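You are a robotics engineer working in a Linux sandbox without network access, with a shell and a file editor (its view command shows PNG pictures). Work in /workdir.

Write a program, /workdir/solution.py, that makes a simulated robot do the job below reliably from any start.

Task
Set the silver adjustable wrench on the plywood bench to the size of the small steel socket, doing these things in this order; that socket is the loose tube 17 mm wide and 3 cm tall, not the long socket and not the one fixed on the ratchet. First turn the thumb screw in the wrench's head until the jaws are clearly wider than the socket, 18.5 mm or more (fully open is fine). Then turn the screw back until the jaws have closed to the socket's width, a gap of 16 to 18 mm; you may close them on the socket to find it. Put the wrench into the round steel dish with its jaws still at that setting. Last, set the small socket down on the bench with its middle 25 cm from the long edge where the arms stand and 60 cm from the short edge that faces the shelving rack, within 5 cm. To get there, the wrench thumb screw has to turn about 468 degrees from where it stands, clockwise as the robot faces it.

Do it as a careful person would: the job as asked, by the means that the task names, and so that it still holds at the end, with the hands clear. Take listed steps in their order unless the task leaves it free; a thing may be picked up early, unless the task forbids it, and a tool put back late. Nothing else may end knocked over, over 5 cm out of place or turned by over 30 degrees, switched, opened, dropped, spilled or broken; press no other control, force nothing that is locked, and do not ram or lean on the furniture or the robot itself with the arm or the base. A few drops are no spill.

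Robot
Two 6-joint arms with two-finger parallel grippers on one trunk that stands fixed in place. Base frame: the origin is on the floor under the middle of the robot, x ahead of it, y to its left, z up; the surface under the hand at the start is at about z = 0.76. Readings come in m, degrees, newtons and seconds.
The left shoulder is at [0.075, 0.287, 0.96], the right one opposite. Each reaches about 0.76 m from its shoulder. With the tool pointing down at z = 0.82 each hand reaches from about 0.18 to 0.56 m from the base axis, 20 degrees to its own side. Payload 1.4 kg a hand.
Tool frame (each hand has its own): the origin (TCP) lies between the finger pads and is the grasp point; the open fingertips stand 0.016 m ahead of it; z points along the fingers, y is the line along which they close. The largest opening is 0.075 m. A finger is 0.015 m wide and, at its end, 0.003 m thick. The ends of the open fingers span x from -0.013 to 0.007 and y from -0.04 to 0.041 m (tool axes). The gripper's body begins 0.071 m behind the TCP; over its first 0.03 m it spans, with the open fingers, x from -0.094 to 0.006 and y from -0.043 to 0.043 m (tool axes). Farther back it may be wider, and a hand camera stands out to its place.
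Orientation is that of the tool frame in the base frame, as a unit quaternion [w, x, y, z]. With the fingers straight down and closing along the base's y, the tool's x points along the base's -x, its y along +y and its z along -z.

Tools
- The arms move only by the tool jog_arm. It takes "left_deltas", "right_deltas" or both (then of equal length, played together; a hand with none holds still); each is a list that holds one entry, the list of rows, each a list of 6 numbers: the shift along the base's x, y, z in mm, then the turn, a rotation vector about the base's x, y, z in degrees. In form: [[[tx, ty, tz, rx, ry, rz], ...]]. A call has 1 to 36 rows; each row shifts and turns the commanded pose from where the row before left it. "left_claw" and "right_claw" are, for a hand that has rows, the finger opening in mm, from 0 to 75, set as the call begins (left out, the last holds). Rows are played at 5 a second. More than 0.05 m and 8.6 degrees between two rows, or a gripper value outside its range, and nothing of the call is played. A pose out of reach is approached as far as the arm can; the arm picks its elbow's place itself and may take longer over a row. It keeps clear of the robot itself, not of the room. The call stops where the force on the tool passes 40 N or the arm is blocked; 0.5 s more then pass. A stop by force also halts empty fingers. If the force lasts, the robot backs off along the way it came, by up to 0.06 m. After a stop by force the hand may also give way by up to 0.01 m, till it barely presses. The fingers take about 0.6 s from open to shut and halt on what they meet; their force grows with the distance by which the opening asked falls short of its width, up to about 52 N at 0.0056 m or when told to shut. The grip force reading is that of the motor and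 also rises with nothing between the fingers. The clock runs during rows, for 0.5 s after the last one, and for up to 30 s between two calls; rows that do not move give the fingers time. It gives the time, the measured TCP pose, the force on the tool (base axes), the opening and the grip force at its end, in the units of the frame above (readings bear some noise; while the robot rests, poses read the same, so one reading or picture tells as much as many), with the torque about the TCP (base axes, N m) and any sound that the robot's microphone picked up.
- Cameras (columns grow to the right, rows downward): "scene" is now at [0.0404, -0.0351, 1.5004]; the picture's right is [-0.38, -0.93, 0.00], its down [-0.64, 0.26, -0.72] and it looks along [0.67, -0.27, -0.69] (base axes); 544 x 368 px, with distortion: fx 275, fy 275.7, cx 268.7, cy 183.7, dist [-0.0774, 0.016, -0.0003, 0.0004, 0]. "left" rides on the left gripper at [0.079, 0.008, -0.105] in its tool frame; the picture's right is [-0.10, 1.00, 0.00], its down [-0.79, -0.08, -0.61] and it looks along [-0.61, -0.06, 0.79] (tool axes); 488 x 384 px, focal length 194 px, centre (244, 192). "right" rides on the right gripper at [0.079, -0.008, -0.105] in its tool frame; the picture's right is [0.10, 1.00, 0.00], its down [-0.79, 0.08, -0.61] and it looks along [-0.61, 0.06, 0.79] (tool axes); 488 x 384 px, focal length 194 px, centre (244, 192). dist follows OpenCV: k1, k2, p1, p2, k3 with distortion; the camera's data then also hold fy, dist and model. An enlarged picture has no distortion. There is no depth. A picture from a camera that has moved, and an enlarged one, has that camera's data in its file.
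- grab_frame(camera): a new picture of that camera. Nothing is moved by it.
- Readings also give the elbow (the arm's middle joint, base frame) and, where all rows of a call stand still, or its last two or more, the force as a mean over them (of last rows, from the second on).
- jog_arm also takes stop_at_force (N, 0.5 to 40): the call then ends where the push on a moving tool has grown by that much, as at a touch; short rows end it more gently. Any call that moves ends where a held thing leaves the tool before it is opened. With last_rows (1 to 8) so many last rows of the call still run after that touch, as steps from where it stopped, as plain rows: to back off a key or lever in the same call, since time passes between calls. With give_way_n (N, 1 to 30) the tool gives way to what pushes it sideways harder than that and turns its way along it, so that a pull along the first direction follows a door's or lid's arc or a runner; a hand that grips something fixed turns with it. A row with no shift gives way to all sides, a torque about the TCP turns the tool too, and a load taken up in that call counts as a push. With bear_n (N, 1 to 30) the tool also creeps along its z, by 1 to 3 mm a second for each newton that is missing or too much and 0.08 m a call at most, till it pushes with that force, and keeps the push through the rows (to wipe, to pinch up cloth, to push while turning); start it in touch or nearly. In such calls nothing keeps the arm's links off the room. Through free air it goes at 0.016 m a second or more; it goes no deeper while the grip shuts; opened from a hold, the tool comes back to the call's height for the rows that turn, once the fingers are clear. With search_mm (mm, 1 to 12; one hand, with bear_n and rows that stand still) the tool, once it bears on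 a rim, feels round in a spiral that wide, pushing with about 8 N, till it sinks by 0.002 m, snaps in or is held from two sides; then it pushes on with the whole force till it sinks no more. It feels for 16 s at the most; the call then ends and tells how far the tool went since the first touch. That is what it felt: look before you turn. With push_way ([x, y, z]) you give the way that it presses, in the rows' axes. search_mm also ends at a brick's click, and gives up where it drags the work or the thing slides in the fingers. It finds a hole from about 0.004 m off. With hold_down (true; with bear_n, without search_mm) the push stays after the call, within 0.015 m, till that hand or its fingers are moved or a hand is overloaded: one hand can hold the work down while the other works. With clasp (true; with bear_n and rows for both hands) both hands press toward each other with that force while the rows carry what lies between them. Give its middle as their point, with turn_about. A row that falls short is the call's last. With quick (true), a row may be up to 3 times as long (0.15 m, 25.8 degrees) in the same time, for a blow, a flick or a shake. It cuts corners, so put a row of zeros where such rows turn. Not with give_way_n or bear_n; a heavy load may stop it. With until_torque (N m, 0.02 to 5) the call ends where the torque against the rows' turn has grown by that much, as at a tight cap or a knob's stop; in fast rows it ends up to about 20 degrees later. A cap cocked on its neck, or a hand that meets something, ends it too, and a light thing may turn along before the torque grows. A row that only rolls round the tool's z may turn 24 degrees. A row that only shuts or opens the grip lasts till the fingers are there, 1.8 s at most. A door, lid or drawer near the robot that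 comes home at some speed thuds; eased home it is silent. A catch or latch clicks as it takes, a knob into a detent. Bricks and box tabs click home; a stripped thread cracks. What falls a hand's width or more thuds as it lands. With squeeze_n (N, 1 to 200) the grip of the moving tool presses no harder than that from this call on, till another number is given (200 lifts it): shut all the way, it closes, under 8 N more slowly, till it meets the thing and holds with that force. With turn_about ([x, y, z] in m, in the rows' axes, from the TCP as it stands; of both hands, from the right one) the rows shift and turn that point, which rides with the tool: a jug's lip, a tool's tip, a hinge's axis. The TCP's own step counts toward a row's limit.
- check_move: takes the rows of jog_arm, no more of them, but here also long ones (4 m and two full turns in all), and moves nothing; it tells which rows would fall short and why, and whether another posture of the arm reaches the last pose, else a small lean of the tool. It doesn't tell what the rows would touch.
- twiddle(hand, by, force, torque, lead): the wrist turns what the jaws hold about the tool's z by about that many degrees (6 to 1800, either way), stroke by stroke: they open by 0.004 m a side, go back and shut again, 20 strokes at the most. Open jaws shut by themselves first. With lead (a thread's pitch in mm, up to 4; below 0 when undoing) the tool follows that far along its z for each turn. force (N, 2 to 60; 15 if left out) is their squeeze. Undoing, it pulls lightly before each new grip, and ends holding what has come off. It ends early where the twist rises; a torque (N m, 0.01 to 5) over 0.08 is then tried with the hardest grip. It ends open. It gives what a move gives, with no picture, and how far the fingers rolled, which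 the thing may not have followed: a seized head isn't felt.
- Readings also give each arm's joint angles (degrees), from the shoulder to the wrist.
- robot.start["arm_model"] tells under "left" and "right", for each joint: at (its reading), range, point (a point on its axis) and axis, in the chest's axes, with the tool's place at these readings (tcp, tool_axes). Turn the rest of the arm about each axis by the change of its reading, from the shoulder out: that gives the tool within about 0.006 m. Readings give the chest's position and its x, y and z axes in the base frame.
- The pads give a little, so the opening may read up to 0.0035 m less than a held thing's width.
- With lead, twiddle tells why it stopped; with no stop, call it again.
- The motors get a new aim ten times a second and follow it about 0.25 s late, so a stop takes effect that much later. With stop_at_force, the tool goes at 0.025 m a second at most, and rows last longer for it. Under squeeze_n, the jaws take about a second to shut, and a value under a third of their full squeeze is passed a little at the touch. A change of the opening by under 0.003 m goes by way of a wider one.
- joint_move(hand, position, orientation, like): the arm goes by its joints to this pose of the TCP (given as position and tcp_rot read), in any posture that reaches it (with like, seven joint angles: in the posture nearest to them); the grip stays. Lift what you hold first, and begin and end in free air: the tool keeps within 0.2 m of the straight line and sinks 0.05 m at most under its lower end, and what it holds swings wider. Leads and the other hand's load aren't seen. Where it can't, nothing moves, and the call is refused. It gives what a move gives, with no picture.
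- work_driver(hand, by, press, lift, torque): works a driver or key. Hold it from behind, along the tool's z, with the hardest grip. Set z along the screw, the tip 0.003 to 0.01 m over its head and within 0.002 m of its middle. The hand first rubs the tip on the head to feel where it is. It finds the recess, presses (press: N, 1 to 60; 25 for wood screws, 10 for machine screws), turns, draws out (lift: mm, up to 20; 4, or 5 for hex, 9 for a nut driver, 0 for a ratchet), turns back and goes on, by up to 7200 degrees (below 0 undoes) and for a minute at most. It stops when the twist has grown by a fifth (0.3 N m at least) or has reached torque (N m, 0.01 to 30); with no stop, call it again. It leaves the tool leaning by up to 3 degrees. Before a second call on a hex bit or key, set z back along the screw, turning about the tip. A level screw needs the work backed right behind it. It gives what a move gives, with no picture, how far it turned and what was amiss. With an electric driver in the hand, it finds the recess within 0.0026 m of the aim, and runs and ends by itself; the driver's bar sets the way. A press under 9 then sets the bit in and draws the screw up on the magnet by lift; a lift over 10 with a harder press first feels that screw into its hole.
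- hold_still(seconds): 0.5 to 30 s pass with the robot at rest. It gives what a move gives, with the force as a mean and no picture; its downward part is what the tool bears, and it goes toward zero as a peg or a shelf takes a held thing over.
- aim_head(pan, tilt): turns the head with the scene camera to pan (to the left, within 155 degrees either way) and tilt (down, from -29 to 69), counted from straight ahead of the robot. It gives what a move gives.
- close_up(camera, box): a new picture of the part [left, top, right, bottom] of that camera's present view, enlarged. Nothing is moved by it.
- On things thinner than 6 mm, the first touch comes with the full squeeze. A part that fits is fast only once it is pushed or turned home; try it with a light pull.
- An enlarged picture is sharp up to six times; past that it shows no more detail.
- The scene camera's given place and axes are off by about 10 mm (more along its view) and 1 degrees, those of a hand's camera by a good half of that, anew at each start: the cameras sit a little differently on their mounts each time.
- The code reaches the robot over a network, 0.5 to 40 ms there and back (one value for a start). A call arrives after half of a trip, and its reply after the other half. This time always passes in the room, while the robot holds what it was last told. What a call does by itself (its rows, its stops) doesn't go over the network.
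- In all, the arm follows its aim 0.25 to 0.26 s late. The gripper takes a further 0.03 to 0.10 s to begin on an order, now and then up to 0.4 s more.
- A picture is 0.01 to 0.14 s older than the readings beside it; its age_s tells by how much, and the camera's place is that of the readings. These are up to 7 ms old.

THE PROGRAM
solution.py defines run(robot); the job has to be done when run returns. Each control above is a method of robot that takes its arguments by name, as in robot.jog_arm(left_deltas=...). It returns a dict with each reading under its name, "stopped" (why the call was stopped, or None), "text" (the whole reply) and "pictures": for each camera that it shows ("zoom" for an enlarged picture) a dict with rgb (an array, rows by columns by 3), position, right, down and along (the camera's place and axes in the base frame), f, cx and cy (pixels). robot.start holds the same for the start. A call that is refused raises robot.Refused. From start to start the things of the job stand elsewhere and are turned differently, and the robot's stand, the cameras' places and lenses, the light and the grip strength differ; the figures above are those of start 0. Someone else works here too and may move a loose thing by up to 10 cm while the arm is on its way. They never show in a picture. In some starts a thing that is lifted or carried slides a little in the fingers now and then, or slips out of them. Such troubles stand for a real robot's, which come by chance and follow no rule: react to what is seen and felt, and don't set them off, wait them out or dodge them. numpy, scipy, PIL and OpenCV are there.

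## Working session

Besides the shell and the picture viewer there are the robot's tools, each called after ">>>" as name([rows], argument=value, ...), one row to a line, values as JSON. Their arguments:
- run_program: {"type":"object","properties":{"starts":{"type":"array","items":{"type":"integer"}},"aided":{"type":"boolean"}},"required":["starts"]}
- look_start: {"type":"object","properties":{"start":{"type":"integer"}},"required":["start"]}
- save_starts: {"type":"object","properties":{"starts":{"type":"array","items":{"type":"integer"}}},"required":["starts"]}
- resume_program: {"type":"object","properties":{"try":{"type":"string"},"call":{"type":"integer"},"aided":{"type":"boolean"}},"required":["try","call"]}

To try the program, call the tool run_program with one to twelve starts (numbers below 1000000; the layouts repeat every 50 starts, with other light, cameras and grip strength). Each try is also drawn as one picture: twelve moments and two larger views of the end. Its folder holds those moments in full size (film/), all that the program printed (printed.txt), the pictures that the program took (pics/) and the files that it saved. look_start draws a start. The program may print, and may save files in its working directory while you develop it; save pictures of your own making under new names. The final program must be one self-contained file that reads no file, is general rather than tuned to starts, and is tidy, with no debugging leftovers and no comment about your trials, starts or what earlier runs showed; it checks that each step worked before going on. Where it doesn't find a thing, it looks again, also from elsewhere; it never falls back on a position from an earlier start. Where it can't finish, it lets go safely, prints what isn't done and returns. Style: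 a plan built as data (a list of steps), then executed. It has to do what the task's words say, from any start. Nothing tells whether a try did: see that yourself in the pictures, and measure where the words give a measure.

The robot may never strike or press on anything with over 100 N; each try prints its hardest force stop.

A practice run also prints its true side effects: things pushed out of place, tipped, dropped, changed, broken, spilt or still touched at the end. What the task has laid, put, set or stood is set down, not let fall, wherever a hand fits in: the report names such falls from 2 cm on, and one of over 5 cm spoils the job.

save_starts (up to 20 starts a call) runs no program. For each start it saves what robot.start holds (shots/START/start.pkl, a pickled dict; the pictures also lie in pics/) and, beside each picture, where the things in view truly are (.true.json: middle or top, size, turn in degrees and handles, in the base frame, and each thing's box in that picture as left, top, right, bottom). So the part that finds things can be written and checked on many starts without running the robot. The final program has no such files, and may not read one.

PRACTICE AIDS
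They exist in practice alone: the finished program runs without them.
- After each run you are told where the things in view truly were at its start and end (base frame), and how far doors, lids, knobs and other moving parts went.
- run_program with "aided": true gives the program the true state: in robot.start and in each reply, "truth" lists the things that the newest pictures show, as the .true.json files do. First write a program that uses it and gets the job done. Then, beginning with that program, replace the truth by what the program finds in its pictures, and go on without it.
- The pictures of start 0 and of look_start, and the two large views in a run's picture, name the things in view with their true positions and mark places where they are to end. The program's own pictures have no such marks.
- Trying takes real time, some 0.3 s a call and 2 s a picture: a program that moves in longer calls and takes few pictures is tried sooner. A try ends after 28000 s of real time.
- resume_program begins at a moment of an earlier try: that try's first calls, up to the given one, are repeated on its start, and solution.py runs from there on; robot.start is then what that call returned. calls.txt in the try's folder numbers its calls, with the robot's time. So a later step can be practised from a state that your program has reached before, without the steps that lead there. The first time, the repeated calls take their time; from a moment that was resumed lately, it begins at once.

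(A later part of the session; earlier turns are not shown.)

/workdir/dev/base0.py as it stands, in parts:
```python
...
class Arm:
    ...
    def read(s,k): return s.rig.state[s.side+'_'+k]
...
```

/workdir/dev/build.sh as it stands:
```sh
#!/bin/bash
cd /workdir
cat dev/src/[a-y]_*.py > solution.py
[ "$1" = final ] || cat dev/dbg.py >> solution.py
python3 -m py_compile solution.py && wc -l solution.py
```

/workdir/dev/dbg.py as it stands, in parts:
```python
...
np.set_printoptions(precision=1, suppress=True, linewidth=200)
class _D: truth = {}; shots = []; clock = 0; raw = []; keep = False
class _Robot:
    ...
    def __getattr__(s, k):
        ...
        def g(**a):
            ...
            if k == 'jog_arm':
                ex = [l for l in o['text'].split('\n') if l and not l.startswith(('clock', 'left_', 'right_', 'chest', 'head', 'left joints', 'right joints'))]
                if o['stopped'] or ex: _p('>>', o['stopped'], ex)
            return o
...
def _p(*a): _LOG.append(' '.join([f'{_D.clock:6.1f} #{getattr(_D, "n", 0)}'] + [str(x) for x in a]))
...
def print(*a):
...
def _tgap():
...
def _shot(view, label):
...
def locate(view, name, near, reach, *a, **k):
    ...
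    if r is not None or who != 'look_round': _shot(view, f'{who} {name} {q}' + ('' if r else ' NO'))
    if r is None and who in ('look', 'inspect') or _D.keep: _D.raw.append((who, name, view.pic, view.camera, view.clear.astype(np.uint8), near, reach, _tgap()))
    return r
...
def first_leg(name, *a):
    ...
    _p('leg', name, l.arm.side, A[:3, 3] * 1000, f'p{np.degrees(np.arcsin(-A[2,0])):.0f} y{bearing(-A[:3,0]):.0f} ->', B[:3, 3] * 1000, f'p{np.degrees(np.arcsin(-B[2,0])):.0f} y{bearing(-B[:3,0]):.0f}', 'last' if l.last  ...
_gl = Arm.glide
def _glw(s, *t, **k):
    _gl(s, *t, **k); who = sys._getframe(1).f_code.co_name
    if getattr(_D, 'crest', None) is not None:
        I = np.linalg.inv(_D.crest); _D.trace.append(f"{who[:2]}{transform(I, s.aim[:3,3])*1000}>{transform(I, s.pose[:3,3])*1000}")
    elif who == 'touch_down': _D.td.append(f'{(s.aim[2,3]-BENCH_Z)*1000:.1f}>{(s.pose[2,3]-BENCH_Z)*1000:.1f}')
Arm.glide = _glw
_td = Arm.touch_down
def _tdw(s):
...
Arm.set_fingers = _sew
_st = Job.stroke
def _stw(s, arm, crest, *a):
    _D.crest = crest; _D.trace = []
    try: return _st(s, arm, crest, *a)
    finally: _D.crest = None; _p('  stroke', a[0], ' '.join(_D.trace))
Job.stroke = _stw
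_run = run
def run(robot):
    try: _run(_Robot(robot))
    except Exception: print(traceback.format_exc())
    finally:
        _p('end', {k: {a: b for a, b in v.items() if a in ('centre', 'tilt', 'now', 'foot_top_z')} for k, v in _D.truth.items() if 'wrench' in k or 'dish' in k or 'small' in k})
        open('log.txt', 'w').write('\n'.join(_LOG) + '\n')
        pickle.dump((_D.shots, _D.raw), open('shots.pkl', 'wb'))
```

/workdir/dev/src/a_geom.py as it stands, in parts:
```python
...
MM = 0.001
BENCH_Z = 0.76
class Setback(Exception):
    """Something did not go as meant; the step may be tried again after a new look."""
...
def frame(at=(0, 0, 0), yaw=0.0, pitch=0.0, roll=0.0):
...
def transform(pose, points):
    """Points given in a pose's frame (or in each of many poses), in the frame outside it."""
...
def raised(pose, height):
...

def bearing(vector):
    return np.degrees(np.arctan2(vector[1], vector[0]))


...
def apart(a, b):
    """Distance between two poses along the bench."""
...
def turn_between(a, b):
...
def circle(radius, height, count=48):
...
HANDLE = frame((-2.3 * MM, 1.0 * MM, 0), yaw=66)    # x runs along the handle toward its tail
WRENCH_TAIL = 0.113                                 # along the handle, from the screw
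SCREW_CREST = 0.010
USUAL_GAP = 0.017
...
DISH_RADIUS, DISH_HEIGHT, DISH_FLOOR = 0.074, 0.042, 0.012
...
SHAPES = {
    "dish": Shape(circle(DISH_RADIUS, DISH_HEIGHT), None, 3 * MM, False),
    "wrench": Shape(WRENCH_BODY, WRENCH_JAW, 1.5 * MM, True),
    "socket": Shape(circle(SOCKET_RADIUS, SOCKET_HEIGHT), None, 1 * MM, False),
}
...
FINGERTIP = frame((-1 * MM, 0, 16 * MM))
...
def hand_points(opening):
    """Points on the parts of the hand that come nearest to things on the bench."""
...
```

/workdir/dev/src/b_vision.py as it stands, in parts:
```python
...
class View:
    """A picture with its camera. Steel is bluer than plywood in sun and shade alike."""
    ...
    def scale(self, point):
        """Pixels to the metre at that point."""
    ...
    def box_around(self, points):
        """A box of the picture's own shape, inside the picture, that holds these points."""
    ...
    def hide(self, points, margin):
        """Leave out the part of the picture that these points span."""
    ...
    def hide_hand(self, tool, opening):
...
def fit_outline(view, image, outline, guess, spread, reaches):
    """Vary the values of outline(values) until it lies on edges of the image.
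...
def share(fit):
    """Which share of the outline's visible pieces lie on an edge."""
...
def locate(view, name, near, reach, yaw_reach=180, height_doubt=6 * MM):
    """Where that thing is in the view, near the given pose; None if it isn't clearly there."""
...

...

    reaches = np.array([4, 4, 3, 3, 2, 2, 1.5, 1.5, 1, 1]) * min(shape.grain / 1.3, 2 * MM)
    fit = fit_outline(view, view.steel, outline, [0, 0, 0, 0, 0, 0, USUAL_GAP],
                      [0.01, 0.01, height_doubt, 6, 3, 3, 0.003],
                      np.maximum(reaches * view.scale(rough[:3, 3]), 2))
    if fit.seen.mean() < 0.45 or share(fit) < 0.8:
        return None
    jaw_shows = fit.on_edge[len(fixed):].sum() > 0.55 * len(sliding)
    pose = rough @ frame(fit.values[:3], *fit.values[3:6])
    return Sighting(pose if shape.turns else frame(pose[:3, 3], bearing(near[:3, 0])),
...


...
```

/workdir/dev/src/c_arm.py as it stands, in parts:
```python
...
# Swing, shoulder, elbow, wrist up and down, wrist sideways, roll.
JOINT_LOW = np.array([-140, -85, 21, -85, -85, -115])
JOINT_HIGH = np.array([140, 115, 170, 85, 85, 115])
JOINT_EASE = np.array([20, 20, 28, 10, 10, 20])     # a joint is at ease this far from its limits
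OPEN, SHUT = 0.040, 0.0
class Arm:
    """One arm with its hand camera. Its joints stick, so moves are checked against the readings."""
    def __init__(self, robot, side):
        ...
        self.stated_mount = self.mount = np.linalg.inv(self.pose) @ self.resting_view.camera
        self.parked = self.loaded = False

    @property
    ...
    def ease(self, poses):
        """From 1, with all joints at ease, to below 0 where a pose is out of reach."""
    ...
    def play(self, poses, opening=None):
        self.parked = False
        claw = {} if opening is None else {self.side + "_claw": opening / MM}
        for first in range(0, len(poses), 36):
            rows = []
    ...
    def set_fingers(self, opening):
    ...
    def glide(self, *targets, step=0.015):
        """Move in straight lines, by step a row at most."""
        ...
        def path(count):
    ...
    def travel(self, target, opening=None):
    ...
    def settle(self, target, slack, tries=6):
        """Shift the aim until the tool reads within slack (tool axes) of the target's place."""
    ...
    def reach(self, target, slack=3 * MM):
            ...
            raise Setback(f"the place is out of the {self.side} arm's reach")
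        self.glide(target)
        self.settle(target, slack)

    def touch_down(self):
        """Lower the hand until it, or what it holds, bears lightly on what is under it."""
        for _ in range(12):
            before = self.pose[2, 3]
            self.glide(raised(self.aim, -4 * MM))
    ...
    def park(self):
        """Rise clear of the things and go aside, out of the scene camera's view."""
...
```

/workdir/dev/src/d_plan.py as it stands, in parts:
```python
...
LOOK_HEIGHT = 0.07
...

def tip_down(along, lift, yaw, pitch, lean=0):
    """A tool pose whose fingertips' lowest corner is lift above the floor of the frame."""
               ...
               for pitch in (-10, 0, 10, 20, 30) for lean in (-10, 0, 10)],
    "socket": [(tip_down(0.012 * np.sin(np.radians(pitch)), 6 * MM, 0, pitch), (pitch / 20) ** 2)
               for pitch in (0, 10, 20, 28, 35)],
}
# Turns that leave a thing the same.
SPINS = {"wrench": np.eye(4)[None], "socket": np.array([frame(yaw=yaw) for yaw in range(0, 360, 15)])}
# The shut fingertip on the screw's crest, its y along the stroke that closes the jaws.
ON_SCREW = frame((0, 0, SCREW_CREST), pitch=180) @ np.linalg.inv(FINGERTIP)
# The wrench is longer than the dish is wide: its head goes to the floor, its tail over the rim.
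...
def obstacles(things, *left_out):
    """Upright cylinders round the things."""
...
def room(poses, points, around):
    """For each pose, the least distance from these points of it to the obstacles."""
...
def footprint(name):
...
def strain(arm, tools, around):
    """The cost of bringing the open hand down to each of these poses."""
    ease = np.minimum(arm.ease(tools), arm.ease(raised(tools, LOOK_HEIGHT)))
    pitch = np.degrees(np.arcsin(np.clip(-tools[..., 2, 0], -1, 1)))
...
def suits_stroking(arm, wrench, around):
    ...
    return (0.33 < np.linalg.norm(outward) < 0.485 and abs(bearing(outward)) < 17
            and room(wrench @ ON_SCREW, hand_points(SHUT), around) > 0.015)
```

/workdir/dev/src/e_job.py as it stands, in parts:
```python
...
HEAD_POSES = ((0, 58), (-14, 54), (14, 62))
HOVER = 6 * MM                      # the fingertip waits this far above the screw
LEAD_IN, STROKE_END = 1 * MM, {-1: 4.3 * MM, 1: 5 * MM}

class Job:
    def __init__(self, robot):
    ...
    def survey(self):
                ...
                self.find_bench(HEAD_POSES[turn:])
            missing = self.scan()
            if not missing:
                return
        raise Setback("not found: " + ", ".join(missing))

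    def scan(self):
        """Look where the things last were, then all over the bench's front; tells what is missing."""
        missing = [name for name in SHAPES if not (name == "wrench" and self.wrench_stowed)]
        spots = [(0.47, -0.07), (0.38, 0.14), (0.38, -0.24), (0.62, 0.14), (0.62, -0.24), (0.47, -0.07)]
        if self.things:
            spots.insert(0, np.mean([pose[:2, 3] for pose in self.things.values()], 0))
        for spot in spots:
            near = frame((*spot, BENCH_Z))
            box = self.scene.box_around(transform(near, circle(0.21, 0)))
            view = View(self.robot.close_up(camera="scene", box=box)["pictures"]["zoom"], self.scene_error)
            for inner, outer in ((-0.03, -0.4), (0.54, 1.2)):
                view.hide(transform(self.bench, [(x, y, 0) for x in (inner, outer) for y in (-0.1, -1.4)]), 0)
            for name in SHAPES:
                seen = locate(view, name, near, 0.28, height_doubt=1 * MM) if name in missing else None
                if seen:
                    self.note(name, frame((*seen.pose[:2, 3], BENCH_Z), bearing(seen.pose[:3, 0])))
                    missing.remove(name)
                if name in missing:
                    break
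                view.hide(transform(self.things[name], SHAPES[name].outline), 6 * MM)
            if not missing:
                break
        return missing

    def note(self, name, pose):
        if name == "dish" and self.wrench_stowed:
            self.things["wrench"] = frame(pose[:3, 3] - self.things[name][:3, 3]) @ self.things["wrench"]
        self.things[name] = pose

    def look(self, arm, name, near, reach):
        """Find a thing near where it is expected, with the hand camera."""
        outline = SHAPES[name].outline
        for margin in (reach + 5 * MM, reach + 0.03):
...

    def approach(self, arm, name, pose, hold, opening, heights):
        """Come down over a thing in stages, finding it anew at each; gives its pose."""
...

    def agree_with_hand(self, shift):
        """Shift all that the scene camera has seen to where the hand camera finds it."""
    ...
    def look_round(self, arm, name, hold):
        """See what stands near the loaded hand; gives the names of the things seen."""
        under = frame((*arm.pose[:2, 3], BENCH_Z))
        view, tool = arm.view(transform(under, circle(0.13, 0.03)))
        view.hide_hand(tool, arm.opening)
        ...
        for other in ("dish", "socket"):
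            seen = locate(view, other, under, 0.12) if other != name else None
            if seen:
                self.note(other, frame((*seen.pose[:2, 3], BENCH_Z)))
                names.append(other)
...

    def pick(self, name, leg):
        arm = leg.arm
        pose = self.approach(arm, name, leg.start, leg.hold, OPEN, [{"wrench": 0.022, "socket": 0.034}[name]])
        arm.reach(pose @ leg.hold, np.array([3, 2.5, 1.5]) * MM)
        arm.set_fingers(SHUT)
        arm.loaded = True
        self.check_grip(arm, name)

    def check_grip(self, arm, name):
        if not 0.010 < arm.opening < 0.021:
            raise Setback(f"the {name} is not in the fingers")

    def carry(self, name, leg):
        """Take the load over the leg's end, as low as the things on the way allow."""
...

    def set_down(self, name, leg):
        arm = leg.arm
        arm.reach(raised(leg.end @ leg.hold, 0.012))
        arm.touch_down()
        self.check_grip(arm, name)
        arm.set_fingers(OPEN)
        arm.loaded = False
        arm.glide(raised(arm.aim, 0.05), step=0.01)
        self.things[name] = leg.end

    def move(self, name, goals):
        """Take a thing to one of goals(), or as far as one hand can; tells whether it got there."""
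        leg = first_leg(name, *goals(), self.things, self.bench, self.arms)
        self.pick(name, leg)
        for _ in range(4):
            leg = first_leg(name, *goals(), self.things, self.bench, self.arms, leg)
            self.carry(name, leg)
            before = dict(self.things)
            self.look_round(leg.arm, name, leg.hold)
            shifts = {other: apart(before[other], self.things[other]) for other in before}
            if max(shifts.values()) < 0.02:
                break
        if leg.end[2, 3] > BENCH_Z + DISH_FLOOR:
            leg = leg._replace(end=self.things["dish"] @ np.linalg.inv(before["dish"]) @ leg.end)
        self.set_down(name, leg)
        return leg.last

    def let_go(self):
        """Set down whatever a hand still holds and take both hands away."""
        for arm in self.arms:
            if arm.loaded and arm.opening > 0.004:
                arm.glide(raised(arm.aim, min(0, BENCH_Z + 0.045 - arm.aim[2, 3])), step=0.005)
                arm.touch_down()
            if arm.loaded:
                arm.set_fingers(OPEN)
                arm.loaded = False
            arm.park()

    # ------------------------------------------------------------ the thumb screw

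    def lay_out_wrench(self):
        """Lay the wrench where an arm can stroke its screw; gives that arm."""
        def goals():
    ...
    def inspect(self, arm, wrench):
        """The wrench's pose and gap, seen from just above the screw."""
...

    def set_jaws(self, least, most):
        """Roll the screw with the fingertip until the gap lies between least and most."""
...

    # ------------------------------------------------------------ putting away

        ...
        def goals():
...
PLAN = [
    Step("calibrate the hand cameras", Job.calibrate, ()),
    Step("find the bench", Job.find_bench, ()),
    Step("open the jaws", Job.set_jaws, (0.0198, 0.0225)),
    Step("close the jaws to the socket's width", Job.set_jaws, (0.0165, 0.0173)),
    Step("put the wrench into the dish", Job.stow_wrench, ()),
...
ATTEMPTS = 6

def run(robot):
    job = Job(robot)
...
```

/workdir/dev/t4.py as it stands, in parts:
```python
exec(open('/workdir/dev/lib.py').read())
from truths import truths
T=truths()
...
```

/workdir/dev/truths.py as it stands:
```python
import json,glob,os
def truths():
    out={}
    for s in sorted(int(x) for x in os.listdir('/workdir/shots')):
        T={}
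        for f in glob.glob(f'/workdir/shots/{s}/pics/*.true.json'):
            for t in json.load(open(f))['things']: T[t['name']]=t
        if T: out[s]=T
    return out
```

```bash
cd /workdir; sed -n 14,24p runs/015_start153/calls.txt | cut -c1-300; ls runs/015_start153/film; python3 - <<'E'
import re
for s in (159,166,171,180):
    L=open(f'/workdir/runs/013_start{s}/log.txt').read().split('\n')
    print(s,[l for l in L if 'inspect' in l][-1][-25:], L[-2][:110])
    print('   ',[l.split('touch')[1] for l in L if ' touch ' in l][-2:])
E
grep -n "socket" runs/013_start166/log.txt | tail -12 | cut -c1-200
```

```text
14 24.4 s jog_arm
15 26.3 s jog_arm
16 26.3 s close_up
17 27.7 s jog_arm
18 28.4 s jog_arm
19 28.4 s close_up
20 29.6 s jog_arm
21 31.2 s jog_arm
22 38.9 s jog_arm
23 40.8 s jog_arm
24 40.8 s close_up
00_0s.png
01_16s.png
02_56s.png
03_78s.png
04_102s.png
05_127s.png
06_167s.png
07_207s.png
08_255s.png
09_315s.png
10_413s.png
11_509s.png
159 -1.8 gap 17.21 true 16.70  595.0 #566 end {'adjustable wrench': {'centre': [0.651, -0.219, 0.794], 'tilt': 13, 'foot_top_z': [0.771, 0.8
    [' 54.6>56.2 50.6>53.8 46.6>47.7 42.6>48.0 38.6>44.8 34.6>44.9 [-1.4, -1.0, 1.6]', ' 34.9>36.9 30.9>36.3 26.9>34.3 22.9>28.9 18.9>25.0 14.9>20.7 10.9>15.9 6.9>13.1 2.9>12.9 [-0.9, 0.6, 2.8]']
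166  0.9 gap 17.21 true 17.65  467.1 #464 end {'adjustable wrench': {'centre': [0.589, -0.124, 0.794], 'tilt': 13, 'foot_top_z': [0.771, 0.8
    [' 61.4>56.3 57.4>56.1 53.4>55.5 49.4>52.1 45.4>47.1 41.4>46.6 37.4>46.2 33.4>43.7 29.4>41.9 25.4>41.7 [-1.3, 0.3, 6.5]', ' 30.9>34.0 26.9>33.7 22.9>30.8 18.9>27.4 14.9>23.3 10.9>20.1 6.9>19.3 [0.3, 0.4, 3.7]']
171  3.0 gap 16.68 true 16.89  346.1 #307 end {'adjustable wrench': {'centre': [0.398, -0.115, 0.795], 'tilt': 14, 'foot_top_z': [0.771, 0.8
    [' 53.1>57.5 49.1>53.8 45.1>51.2 41.1>51.1 [1.1, 0.4, 2.0]', ' 25.5>35.7 21.5>29.0 17.5>25.9 13.5>22.4 9.5>18.2 5.5>17.0 [0.4, 0.3, 4.9]']
180 -2.2 gap 17.22 true 17.02  449.3 #534 end {'adjustable wrench': {'centre': [0.378, 0.475, 0.765], 'tilt': 1, 'foot_top_z': [0.757, 0.772
    [' 26.7>27.6 22.7>24.2 18.7>19.9 14.7>16.2 10.7>15.4 6.7>14.6 2.7>11.9 -1.3>11.3 [-2.2, -0.2, 9.1]']
106: 415.2 #427 scan socket 1.00 1.00 [486.2  11.  759.9] err [ 3.2 -3.  -0.1] 
107: 415.2 #427 leg socket left [486.  10. 782.] p0 y75 -> [513.  214.6 782. ] p0 y44 last
108: 421.7 #429 look socket NOT FOUND 1.00 0.79
109: 421.7 #430 look socket NOT FOUND 1.00 0.65
110: 421.7 #430 PRINT Setback while trying to set the socket down at its place: the socket is not where it was
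112: 428.9 #433 scan socket 1.00 1.00 [486.6  11.1 759.9] err [ 3.6 -2.9 -0.1] 
113: 428.9 #433 leg socket left [486.4  10.1 782. ] p0 y75 -> [513.  214.6 782. ] p0 y44 last
114: 435.4 #435 look socket 1.00 0.96 [483.2  12.9 748.1] err [  0.2  -1.1 -11.9] 
115: 438.4 #439 look socket 1.00 0.88 [485.2  17.9 746.8] err [  2.2   3.9 -13.2] 
117: 445.6 #447 leg socket left [482.2  12.9 782. ] p0 y-0 -> [509.4 216.7 782. ] p0 y29 last
121: 467.1 #464 scan socket 1.00 1.00 [514.2 214.3 760. ] err [ 2.2 -0.7 -0. ] 
123: 467.1 #464 end {'adjustable wrench': {'centre': [0.589, -0.124, 0.794], 'tilt': 13, 'foot_top_z': [0.771, 0.818]}, 'steel parts dish': {'centre': [0.565, -0.128, 0.781], 'tilt': 0, 'foot_top_z': 
```

```bash
cd /workdir; cat > dev/sub.py <<'E'
def sub(f,a,b):
    f='/workdir/dev/'+f; s=open(f).read(); assert s.count(a)==1,(f,a,s.count(a)); open(f,'w').write(s.replace(a,b))
def cut(f,a,b,new):
    f='/workdir/dev/'+f; s=open(f).read(); i=s.index(a); j=s.index(b,i) if b else len(s); open(f,'w').write(s[:i]+new+s[j:])
E
python3 - <<'E'
import sys; sys.path.insert(0,'/workdir/dev'); from sub import *
f='src/a_geom.py'
sub(f,'''def bearing(vector):''','''def backed(tool, distance):
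    """A tool pose drawn back along its fingers."""
    return tool @ frame((0, 0, -distance))


def bearing(vector):''')
f='src/c_arm.py'
sub(f,"JOINT_LOW = np.array([-140, -85, 21, -85, -85, -115])","JOINT_LOW = np.array([-140, -85, 33, -85, -85, -115])")
sub(f,"JOINT_EASE = np.array([20, 20, 28, 10, 10, 20])","JOINT_EASE = np.array([20, 20, 22, 10, 10, 20])")
sub(f,'''        self.parked = self.loaded = False
''','''        self.parked = False
        self.load = None
''')
sub(f,'''        self.glide(target)
        self.settle(target, slack)''','''        self.glide(target, step=0.01)
        self.settle(target, slack)''')
f='src/d_plan.py'
sub(f,"arm.ease(raised(tools, LOOK_HEIGHT)))","np.minimum(arm.ease(raised(tools, 0.04)), arm.ease(backed(tools, LOOK_HEIGHT))))")
sub(f,"tip_down(0.012 * np.sin(np.radians(pitch)), 6 * MM, 0, pitch)","tip_down(0.012 * np.sin(np.radians(pitch)) - 3 * MM, 7 * MM, 0, pitch)")
E
python3 dev/t4.py
```

```text
0 wL p30/30 l0 e0.7/1.0 | [right] | wR p20/36 l0 e1.0/1.0 | sR p0/0 l0 e1.0/1.0 VIA | sL p20/20 l0 e1.0/1.0
1 wL p0/0 l0 e1.0/1.0 | [right] | wR p10/26 l0 e1.0/1.0 | sL p35/35 l0 e0.8/1.0
2 wR p10/10 l-10 e1.0/1.0 | [right] | wR p10/26 l0 e1.0/1.0 | sL p20/20 l0 e1.0/1.0
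3 wL p10/10 l0 e0.4/1.0 | [right] | wR p20/36 l0 e1.0/1.0 | sL p35/35 l0 e0.9/1.0
4 [right] | wR p10/26 l0 e1.0/1.0 | sL p0/0 l0 e1.0/1.0
5 wL p29/29 l10 e0.6/1.0 | [right] | wR p0/16 l0 e1.0/1.0 | sL p20/20 l0 e0.8/1.0
6 wL p20/20 l0 e1.0/1.0 | [right] | wR p0/16 l0 e1.0/1.0 | sL p20/20 l0 e1.0/1.0
7 wR p20/20 l0 e1.0/1.0 | [right] | wR p0/16 l0 e1.0/1.0 | sL p0/0 l0 e1.0/1.0
8 wR p0/0 l0 e1.0/1.0 | [right] | wR p0/16 l0 e1.0/1.0 | sL p20/20 l0 e1.0/1.0
9 wL p29/29 l10 e1.0/1.0 | [right] | wR p20/36 l0 e1.0/1.0 | sL p28/28 l0 e1.0/1.0
10 wR p10/10 l0 e1.0/1.0 | [right] | wR p10/26 l0 e1.0/1.0 | sL p20/20 l0 e0.8/1.0
11 [left] | wL p20/36 l0 e1.0/1.0 | sL p0/0 l0 e1.0/1.0
12 wL p0/0 l0 e0.9/1.0 | [left] | wL p10/26 l0 e1.0/1.0 | sL p0/0 l0 e1.0/1.0
13 [right] | wR p0/16 l0 e1.0/1.0 | sL p0/0 l0 e1.0/1.0
14 wR p10/10 l0 e1.0/1.0 | [right] | wR p0/16 l0 e1.0/1.0 | sL p0/0 l0 e1.0/1.0
15 [right] | wR p0/16 l0 e1.0/1.0 | sR p20/20 l0 e1.0/1.0 VIA | sL p0/0 l0 e1.0/1.0
16 [left] | wL p0/0 l0 e1.0/1.0 VIA | wR p10/26 l0 e0.9/1.0 | sL p0/0 l0 e0.5/1.0
17 wL p10/10 l0 e1.0/1.0 | [right] | wR p10/26 l0 e1.0/1.0 | sL p0/0 l0 e1.0/1.0
19 wL p0/0 l0 e1.0/1.0 | [right] | wR p0/16 l0 e1.0/1.0 | sL p0/0 l0 e1.0/1.0
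20 wL p10/10 l0 e1.0/1.0 | [right] | wR p20/36 l0 e1.0/1.0 | sL p20/20 l0 e0.9/1.0
21 wL p30/30 l0 e1.0/1.0 VIA | wL p-10/-10 l0 e0.6/1.0 | [left] | wL p0/16 l0 e1.0/1.0 | sL p20/20 l0 e1.0/1.0
22 wL p10/10 l0 e1.0/1.0 | [right] | wR p0/16 l0 e1.0/1.0 | sL p0/0 l0 e0.9/1.0
23 wR p0/0 l0 e1.0/1.0 | [right] | wR p0/16 l0 e1.0/1.0 | sL p0/0 l0 e1.0/1.0
24 wL p0/0 l0 e1.0/1.0 | [right] | wR p0/16 l0 e1.0/1.0 | sL p20/20 l0 e1.0/1.0
25 [right] | wR p0/16 l0 e1.0/1.0 | sL p28/28 l0 e1.0/1.0
26 [left] | wR p0/16 l0 e1.0/1.0 | sL p20/20 l0 e1.0/1.0
27 wL p0/0 l0 e1.0/1.0 | [right] | wR p0/16 l0 e1.0/1.0 | sL p0/0 l0 e0.8/1.0
28 wL p10/10 l0 e1.0/1.0 | [right] | wR p0/16 l0 e1.0/1.0 | sL p20/20 l0 e1.0/1.0
29 [right] | wR p0/16 l0 e1.0/1.0 | sL p0/0 l0 e1.0/1.0
30 wL p0/0 l0 e1.0/0.1 | [left] | wL p10/26 l0 e1.0/0.6 | sL p0/0 l0 e1.0/1.0
31 wR p20/20 l0 e0.5/1.0 | [right] | wR p0/16 l0 e1.0/1.0 | sL p0/0 l0 e1.0/1.0
32 wL p0/0 l0 e1.0/1.0 | [right] | wR p0/16 l0 e1.0/1.0 | sL p0/0 l0 e1.0/1.0
33 [left] | wR p20/36 l0 e0.7/1.0 | sL p20/20 l0 e1.0/1.0
34 wL p0/0 l0 e1.0/1.0 | [right] | wR p0/16 l0 e1.0/1.0 | sL p0/0 l0 e1.0/1.0
35 wR p20/20 l0 e1.0/1.0 | [right] | wR p0/16 l0 e1.0/1.0 | sL p20/20 l0 e1.0/1.0
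36 wL p10/10 l0 e1.0/1.0 | [right] | wR p0/16 l0 e1.0/1.0 | sL p0/0 l0 e0.7/1.0
37 wL p10/10 l0 e1.0/1.0 | [right] | wR p10/26 l0 e1.0/1.0 | sL p28/28 l0 e1.0/1.0
38 wL p0/0 l0 e1.0/1.0 | [right] | wR p0/16 l0 e1.0/1.0 | sL p0/0 l0 e1.0/1.0
39 wR p10/10 l-10 e1.0/1.0 | [right] | wR p10/26 l0 e1.0/0.8 | sL p20/20 l0 e1.0/1.0
40 wL p0/0 l0 e1.0/1.0 | [right] | wR p0/16 l0 e1.0/1.0 | sL p0/0 l0 e1.0/1.0
41 [left] | wR p20/36 l0 e1.0/1.0 | sL p0/0 l0 e1.0/1.0
42 wR p10/10 l0 e0.9/1.0 | [right] | wR p0/16 l0 e1.0/1.0 | sL p0/0 l0 e1.0/1.0
43 wR p30/30 l0 e1.0/1.0 | [right] | wR p0/16 l0 e1.0/1.0 | sL p35/35 l0 e0.8/1.0
44 wR p10/10 l0 e1.0/1.0 | [right] | wR p0/16 l0 e1.0/1.0 | sL p20/20 l0 e1.0/1.0
45 wL p0/0 l0 e1.0/1.0 | [right] | wR p0/16 l0 e1.0/1.0 | sL p20/20 l0 e1.0/1.0
46 wL p30/30 l0 e0.8/1.0 | [right] | wR p0/16 l0 e1.0/1.0 | sL p0/0 l0 e0.7/1.0
47 wL p20/20 l0 e1.0/0.8 | [right] | wR p10/26 l0 e1.0/1.0 | sL p0/0 l0 e1.0/1.0
48 wR p0/0 l0 e1.0/1.0 | [right] | wR p0/16 l0 e1.0/1.0 | sL p0/0 l0 e1.0/1.0
49 wL p20/20 l0 e1.0/1.0 | [left] | wL p0/0 l0 e1.0/1.0 VIA | wR p20/4 l0 e0.8/1.0 | sL p28/28 l0 e1.0/1.0
68 wR p0/0 l0 e1.0/1.0 | [right] | wR p0/16 l0 e1.0/1.0 | sL p28/28 l0 e1.0/1.0
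122 wL p10/10 l0 e1.0/1.0 | [right] | wR p0/16 l0 e1.0/1.0 | sL p0/0 l0 e0.9/1.0
150 wL p30/30 l0 e0.7/1.0 | [right] | wR p20/36 l0 e1.0/1.0 | sR p0/0 l0 e1.0/1.0 VIA | sL p20/20 l0 e1.0/1.0
151 wL p0/0 l0 e1.0/1.0 | [right] | wR p10/26 l0 e1.0/1.0 | sL p35/35 l0 e0.8/1.0
153 wL p10/10 l0 e0.4/1.0 | [right] | wR p20/36 l0 e1.0/1.0 | sL p35/35 l0 e0.9/1.0
159 wL p29/29 l10 e1.0/1.0 | [right] | wR p20/36 l0 e1.0/1.0 | sL p28/28 l0 e1.0/1.0
161 [left] | wL p20/36 l0 e1.0/1.0 | sL p0/0 l0 e1.0/1.0
166 [left] | wL p0/0 l0 e1.0/1.0 VIA | wR p10/26 l0 e0.9/1.0 | sL p0/0 l0 e0.5/1.0
171 wL p30/30 l0 e1.0/1.0 VIA | wL p-10/-10 l0 e0.6/1.0 | [left] | wL p0/16 l0 e1.0/1.0 | sL p20/20 l0 e1.0/1.0
180 wL p0/0 l0 e1.0/0.1 | [left] | wL p10/26 l0 e1.0/0.6 | sL p0/0 l0 e1.0/1.0
193 wR p30/30 l0 e1.0/1.0 | [right] | wR p0/16 l0 e1.0/1.0 | sL p35/35 l0 e0.8/1.0
199 wL p20/20 l0 e1.0/1.0 | [left] | wL p0/0 l0 e1.0/1.0 VIA | wR p20/4 l0 e0.8/1.0 | sL p28/28 l0 e1.0/1.0
[0.     0.     0.1946 0.2304]
```

```bash
cd /workdir; python3 - <<'E'
import sys; sys.path.insert(0,'/workdir/dev'); from sub import *
f='src/b_vision.py'
sub(f,'''    fit = fit_outline(view, view.steel, outline, [0, 0, 0, 0, 0, 0, USUAL_GAP],
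                      [0.01, 0.01, height_doubt, 6, 3, 3, 0.003],
                      np.maximum(reaches * view.scale(rough[:3, 3]), 2))
    if fit.seen.mean() < 0.45 or share(fit) < 0.8:
        return None
    jaw_shows = fit.on_edge[len(fixed):].sum() > 0.55 * len(sliding)
''','''    fits = [fit_outline(view, view.steel, outline, [0, 0, 0, 0, 0, 0, gap],
                        [0.01, 0.01, height_doubt, 6, 3, 3, 0.003],
                        np.maximum(reaches * view.scale(rough[:3, 3]), 2))
            for gap in ((USUAL_GAP, 0.020, 0.013, 0.009) if len(sliding) else (0,))]
    fit = max(fits, key=lambda fit: fit.on_edge.sum())
    if fit.seen.mean() < 0.45 or share(fit) < 0.8:
        return None
    jaw_shows = fit.on_edge[len(fixed):].sum() > 0.55 * len(sliding)
''')
f='src/c_arm.py'
sub(f,"for _ in range(12):\n            before","for _ in range(25):\n            before")
sub(f,'''        self.load = None
''','''        self.load = None
        self.lag = np.zeros(3)
''')
sub(f,'''    def touch_down(self):''','''    def come_down(self, target):
        """Come to the target from above, allowing for how far the tool trailed the last time."""
        aim = frame(self.lag) @ target
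        if np.linalg.norm(turn_between(self.aim, aim)) < 4:
            aim[:3, :3] = self.aim[:3, :3]
        above = raised(aim, 0.014)
        self.glide(raised(self.aim, above[2, 3] - self.aim[2, 3]), above, aim, step=0.008)
        self.lag = aim[:3, 3] - self.pose[:3, 3]

    def touch_down(self):''')
f='src/d_plan.py'
cut(f,"def tip_down","# Turns that leave",'''def tip_down(along, yaw, pitch, lean=0):
    """A tool pose whose fingertips stand with their lowest corner on the floor of the frame."""
    corner = 7 * MM * abs(np.sin(np.radians(pitch))) + OPEN / 3 * abs(np.sin(np.radians(lean)))
    return (frame((along, 0, corner), yaw, roll=lean) @ frame(pitch=180 - pitch)
            @ np.linalg.inv(FINGERTIP))


# Tool poses in the thing's frame, each with a cost for how awkward it is.
HOLDS = {
    "wrench": [(HANDLE @ tip_down(along, yaw, pitch, lean),
                (along - 0.032) / 0.015 + (pitch / 20) ** 2 + abs(lean) / 3)
               for along in (0.032, 0.046, 0.060) for yaw in (0, 180)
               for pitch in (-10, 0, 10, 20, 30) for lean in (-10, 0, 10)],
    "socket": [(tip_down(0.012 * np.sin(np.radians(pitch)) - 3 * MM, 0, pitch), (pitch / 20) ** 2)
               for pitch in (0, 10, 20, 28, 35)],
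}
''')
sub(f,"ON_SCREW = frame((0, 0, SCREW_CREST), pitch=180) @ np.linalg.inv(FINGERTIP)","ON_SCREW = SCREW_CREST @ frame(pitch=183) @ np.linalg.inv(FINGERTIP)")
sub(f,'''            and room(wrench @ ON_SCREW, hand_points(SHUT), around) > 0.015)''','''            and room(wrench, footprint("wrench"), around) > 0.022
            and room(wrench @ ON_SCREW, hand_points(SHUT), around) > 0.015)''')
sub('src/a_geom.py',"SCREW_CREST = 0.010","SCREW_CREST = frame((2 * MM, 0, 10 * MM))")
f='src/e_job.py'
cut(f,"HOVER = 6","class Job",'''SPOTS = [(x, y) for x in (0.36, 0.47, 0.60) for y in (-0.45, -0.26, -0.07, 0.12, 0.31)]
HOVER = 4 * MM                      # the fingertip waits this far above the screw
PRESS = 10 * MM                     # and is then aimed this much lower
OPENING, CLOSING = -1, 1            # the way along the wrench's y in which a stroke goes
STROKE_START = {OPENING: 0.0, CLOSING: 0.3 * MM}
STROKE_END = {OPENING: 4.0 * MM, CLOSING: 5.0 * MM}


def over_crest(tool, wrench):
    """Where the fingertip is, seen from the crest of the thumb screw."""
    return (np.linalg.inv(wrench @ SCREW_CREST) @ tool @ FINGERTIP)[:3, 3]


''')
cut(f,"            missing = self.scan()","    def note(",'''            missing = self.scan()
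            if not missing:
                return
        raise Setback(f"the {missing} was not found")

    def scan(self):
        """Look where each thing last was, then all over the bench's front; tells what is missing."""
        views, found = {}, []
        for name in SHAPES:
            if name == "wrench" and self.wrench_stowed:
                found.append(name)
                continue
            last = self.things[name][:2, 3] if name in self.things else np.mean(SPOTS, 0)
            for spot in sorted(SPOTS, key=lambda spot: np.linalg.norm(spot - last) - 0.1 * (spot in views)):
                near = frame((*spot, BENCH_Z))
                if spot not in views:
                    views[spot] = self.enlarge(near)
                for other in found:
                    views[spot].hide(transform(self.things[other], SHAPES[other].outline), 6 * MM)
                seen = locate(views[spot], name, near, 0.28, height_doubt=1 * MM)
                if seen:
                    self.note(name, seen.pose)
                    found.append(name)
                    break
            else:
                return name
        return None

    def enlarge(self, near):
        """A close-up by the scene camera, without the floor and the things at the bench's back."""
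        box = self.scene.box_around(transform(near, circle(0.21, 0)))
        view = View(self.robot.close_up(camera="scene", box=box)["pictures"]["zoom"], self.scene_error)
        for strip in ((-0.03, -0.4), (0.54, 1.2)):
            view.hide(transform(self.bench, [(x, y, 0) for x in strip for y in (-0.1, -1.4)]), 0)
        return view

''')
sub(f,'''    def note(self, name, pose):
''','''    def note(self, name, pose):
        pose = frame((*pose[:2, 3], BENCH_Z), bearing(pose[:3, 0]))
''')
cut(f,"    def approach(","    def agree_with_hand",'''    def approach(self, arm, name, pose, hold, opening):
        """Come near a thing in two stages, finding it anew at each; gives its pose."""
        self.park(but=arm)
        arm.travel(backed(pose @ hold, LOOK_HEIGHT), opening)
        seen = self.look(arm, name, pose, 0.03).pose
        self.agree_with_hand(frame((*(seen[:2, 3] - pose[:2, 3]), 0)))
        arm.reach(backed(seen @ hold, 0.04 if name == "socket" else 0.028))
        return self.look(arm, name, seen, 0.012).pose

''')
sub(f,"locate(view, other, under, 0.12)","locate(view, other, under, 0.16)")
sub(f,"circle(0.13, 0.03)","circle(0.15, 0.03)")
sub(f,"self.note(other, frame((*seen.pose[:2, 3], BENCH_Z)))","self.note(other, seen.pose)")
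cut(f,"    def pick(","    def check_grip",'''    def pick(self, name, leg):
        arm = leg.arm
        pose = self.approach(arm, name, leg.start, leg.hold, OPEN)
        arm.reach(backed(pose @ leg.hold, 0.012))
        arm.glide(backed(arm.aim, -6 * MM))
        arm.touch_down()
        arm.load = name, leg._replace(start=pose, end=pose)
        arm.set_fingers(SHUT)
        self.check_grip(arm, name)

''')
cut(f,"    def set_down(","    # ------------------------------------------------------------ the thumb",'''    def set_down(self, name, leg):
        arm = leg.arm
        arm.reach(raised(leg.end @ leg.hold, 0.014))
        arm.touch_down()
        self.check_grip(arm, name)
        self.release(arm)
        self.things[name] = leg.end

    def release(self, arm):
        arm.set_fingers(OPEN)
        arm.load = None
        arm.glide(raised(arm.aim, 0.05), step=0.01)

    def move(self, name, goals):
        """Take a thing to one of goals(), or as far as one hand can; tells whether it got there."""
        leg = first_leg(name, *goals(), self.things, self.bench, self.arms)
        self.pick(name, leg)
        for _ in range(4):
            leg = first_leg(name, *goals(), self.things, self.bench, self.arms, leg)
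            self.carry(name, leg)
            before = dict(self.things)
            in_sight = self.look_round(leg.arm, name, leg.hold)
            if all(apart(before[other], self.things[other]) < 0.02 for other in in_sight):
                break
        if leg.end[2, 3] > BENCH_Z + DISH_FLOOR:
            if "dish" not in in_sight:
                raise Setback("the dish is not where it was")
            leg = leg._replace(end=frame(self.things["dish"][:3, 3] - before["dish"][:3, 3]) @ leg.end)
        self.set_down(name, leg)
        return leg.last

    def let_go(self):
        """Set whatever a hand still holds down where it came from, and take both hands away."""
        self.setting = None
        for arm in self.arms:
            if arm.load and arm.opening > 0.004:
                name, back = arm.load
                if apart(arm.pose, back.end @ back.hold) > 0.02:
                    self.carry(name, back)
                arm.touch_down()
                self.release(arm)
            arm.load = None
        self.park()

''')
cut(f,"    def set_jaws(","    # ------------------------------------------------------------ putting",'''    def feel_for_screw(self):
        """Touch the screw once: the camera judges distance less well than the fingertip does."""
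        arm = self.lay_out_wrench()
        wrench = self.approach(arm, "wrench", self.things["wrench"], ON_SCREW, SHUT)
        arm.reach(raised(wrench @ ON_SCREW, 0.012), np.array([3, 1, 4]) * MM)
        arm.touch_down()
        wrench = self.inspect(arm, wrench).pose
        sight = FINGERTIP[:3, 3] - arm.mount[:3, 3]
        shift = -sight / sight[2] * over_crest(arm.pose, wrench)[2]
        if np.linalg.norm(shift) > 0.012:
            raise Setback("the fingertip did not come down on the screw")
        arm.mount = frame(shift) @ arm.mount
        return arm, frame(arm.pose[:3, :3] @ shift) @ wrench

    def hover(self, arm, wrench):
        """Bring the fingertip just over the screw; gives the wrench as it is seen from there."""
        for _ in range(6):
            arm.come_down(raised(wrench @ ON_SCREW, HOVER))
            seen = self.inspect(arm, wrench)
            wrench = seen.pose
            if (abs(over_crest(arm.pose, wrench) - [0, 0, HOVER]) < np.array([4, 4, 2.2]) * MM).all():
                return seen
        raise Setback("the fingertip does not get over the screw")

    def set_jaws(self, least, most):
        """Roll the screw with the fingertip until the gap lies between least and most."""
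        arm, wrench = self.setting or self.feel_for_screw()
        for _ in range(30):
            wrench, gap = self.hover(arm, wrench)
            self.setting = arm, wrench
            if least <= gap <= most:
                self.note("wrench", wrench)
                return
            if room(wrench, footprint("wrench"), obstacles(self.things, "wrench")) < 0.012:
                raise Setback("the wrench has slid close to another thing")
            self.stroke(arm, wrench, CLOSING if gap > most else OPENING)
        raise Setback("the screw does not follow the fingertip")

    def stroke(self, arm, wrench, way):
        """Set the fingertip lightly on the screw's crest and push it on until it rolls off."""
        def progress():
            return way * over_crest(arm.pose, wrench)[1]

        def push(distance):
            arm.glide(frame(way * distance * wrench[:3, 1]) @ arm.aim, step=2 * MM)

        for _ in range(5):
            if abs(STROKE_START[way] - progress()) < 0.45 * MM:
                break
            push(STROKE_START[way] - progress())
        arm.glide(raised(arm.aim, -PRESS), step=0.006)
        start, pushed = progress(), 0
        for distance in np.array([8, 3, 3, 3]) * MM:
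            if not -2 * MM < progress() < STROKE_END[way]:
                break
            push(distance)
            pushed += distance
        push(progress() - start - pushed)

''')
f='dbg.py'
cut(f,"_gl = Arm.glide","_td = Arm.touch_down",'''_gl = Arm.glide
def _glw(s, *t, **k):
    _gl(s, *t, **k); who = sys._getframe(1).f_code.co_name
    if getattr(_D, 'crest', None) is not None:
        _D.trace.append((who, over_crest(s.aim, _D.crest) * 1000, over_crest(s.pose, _D.crest) * 1000, _tgap() * 360 / 3.4, s.reading[s.side + '_contact_force'][2]))
    elif who == 'touch_down': _D.td.append(f'{(s.aim[2,3]-BENCH_Z)*1000:.1f}>{(s.pose[2,3]-BENCH_Z)*1000:.1f}')
Arm.glide = _glw
''')
cut(f,"_st = Job.stroke","_run = run",'''_st = Job.stroke
_D.rec = []; _rng = np.random.default_rng()
def _stw(s, arm, wrench, way):
    global PRESS
    if _D.vary: PRESS = _rng.choice([7.5, 9, 11, 13]) * MM
    _D.crest = wrench; _D.trace = []; a0 = _tgap() * 360 / 3.4; h = over_crest(arm.pose, wrench) * 1000
    try: return _st(s, arm, wrench, way)
    finally:
        _D.crest = None; T = _D.trace; i = [t[0] for t in T].index('stroke') if any(t[0] == 'stroke' for t in T) else 0
        if T:
            _D.rec.append(dict(side=arm.side, way=way, press=PRESS, hover=h, T=T, i=i, a0=a0))
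            _p('  stroke', way, f'p{PRESS*1000:.0f} hover', h, i, 'land', T[i][2], f'Fz {T[i][4]:.1f} y', np.array([way * t[2][1] for t in T[i + 1:]]), 'turn', np.array([-way * (t[3] - a0) for t in T[i:]]).round())
Job.stroke = _stw
_fs = Job.feel_for_screw
def _fsw(s):
    m = [a.mount.copy() for a in s.arms]; r = _fs(s); _p('feel', r[0].side, (r[0].mount - m[s.arms.index(r[0])])[:3, 3] * 1000); return r
Job.feel_for_screw = _fsw
_sd = Job.set_down
def _sdw(s, name, leg):
    _sd(s, name, leg)
    if leg.end[2, 3] > BENCH_Z + DISH_FLOOR:
        view, tool = leg.arm.view(transform(s.things['dish'], circle(0.1, 0.03))); view.hide_hand(tool, leg.arm.opening)
        _D.last = None; _shot(view, 'indish'); _D.raw.append(('indish', name, view.pic, view.camera, view.clear.astype(np.uint8), leg.end, 0, _tgap()))
Job.set_down = _sdw
''')
sub(f,"keep = False","keep = True; vary = True")
sub(f,"if o['stopped'] or ex: _p('>>', o['stopped'], ex)","""ex = [l for l in ex if not l.startswith(('stops so', 'stopped in'))]
                if o['stopped'] or ex or max(np.linalg.norm(o[q + '_contact_force']) for q in ('left', 'right')) > 22: _p('>>', o['stopped'], ex, o['left_contact_force'], o['right_contact_force'], o['left_joint angles'], o['right_joint angles'])""")
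sub(f,"if r is None and who in ('look', 'inspect') or _D.keep:","if who in ('look', 'inspect', 'look_round') and (r is None or _D.keep):")
sub(f,"        open('log.txt'","        pickle.dump(_D.rec, open('rec.pkl', 'wb'))\n        open('log.txt'")
f='src/e_job.py'
cut(f,"def run(robot):",None,'''def attempt(words, action, job, *arguments):
    """Tells whether the action went through."""
    try:
        action(job, *arguments)
        return True
    except (Setback, job.robot.Refused) as trouble:
        print(f"Setback while trying to {words}: {trouble}")
        return False


def run(robot):
    job = Job(robot)
    for index, step in enumerate(PLAN):
        for _ in range(ATTEMPTS):
            if attempt(step.words, step.action, job, *step.arguments):
                break
            any(attempt("let go", Job.let_go, job) for _ in range(3))
        else:
            print("Not done: " + "; ".join(left.words for left in PLAN[index:]))
            return
    print("Done.")
''')
E
dev/build.sh && python3 dev/t4.py | grep -c "sL"
```

```text
1147 solution.py
61
```

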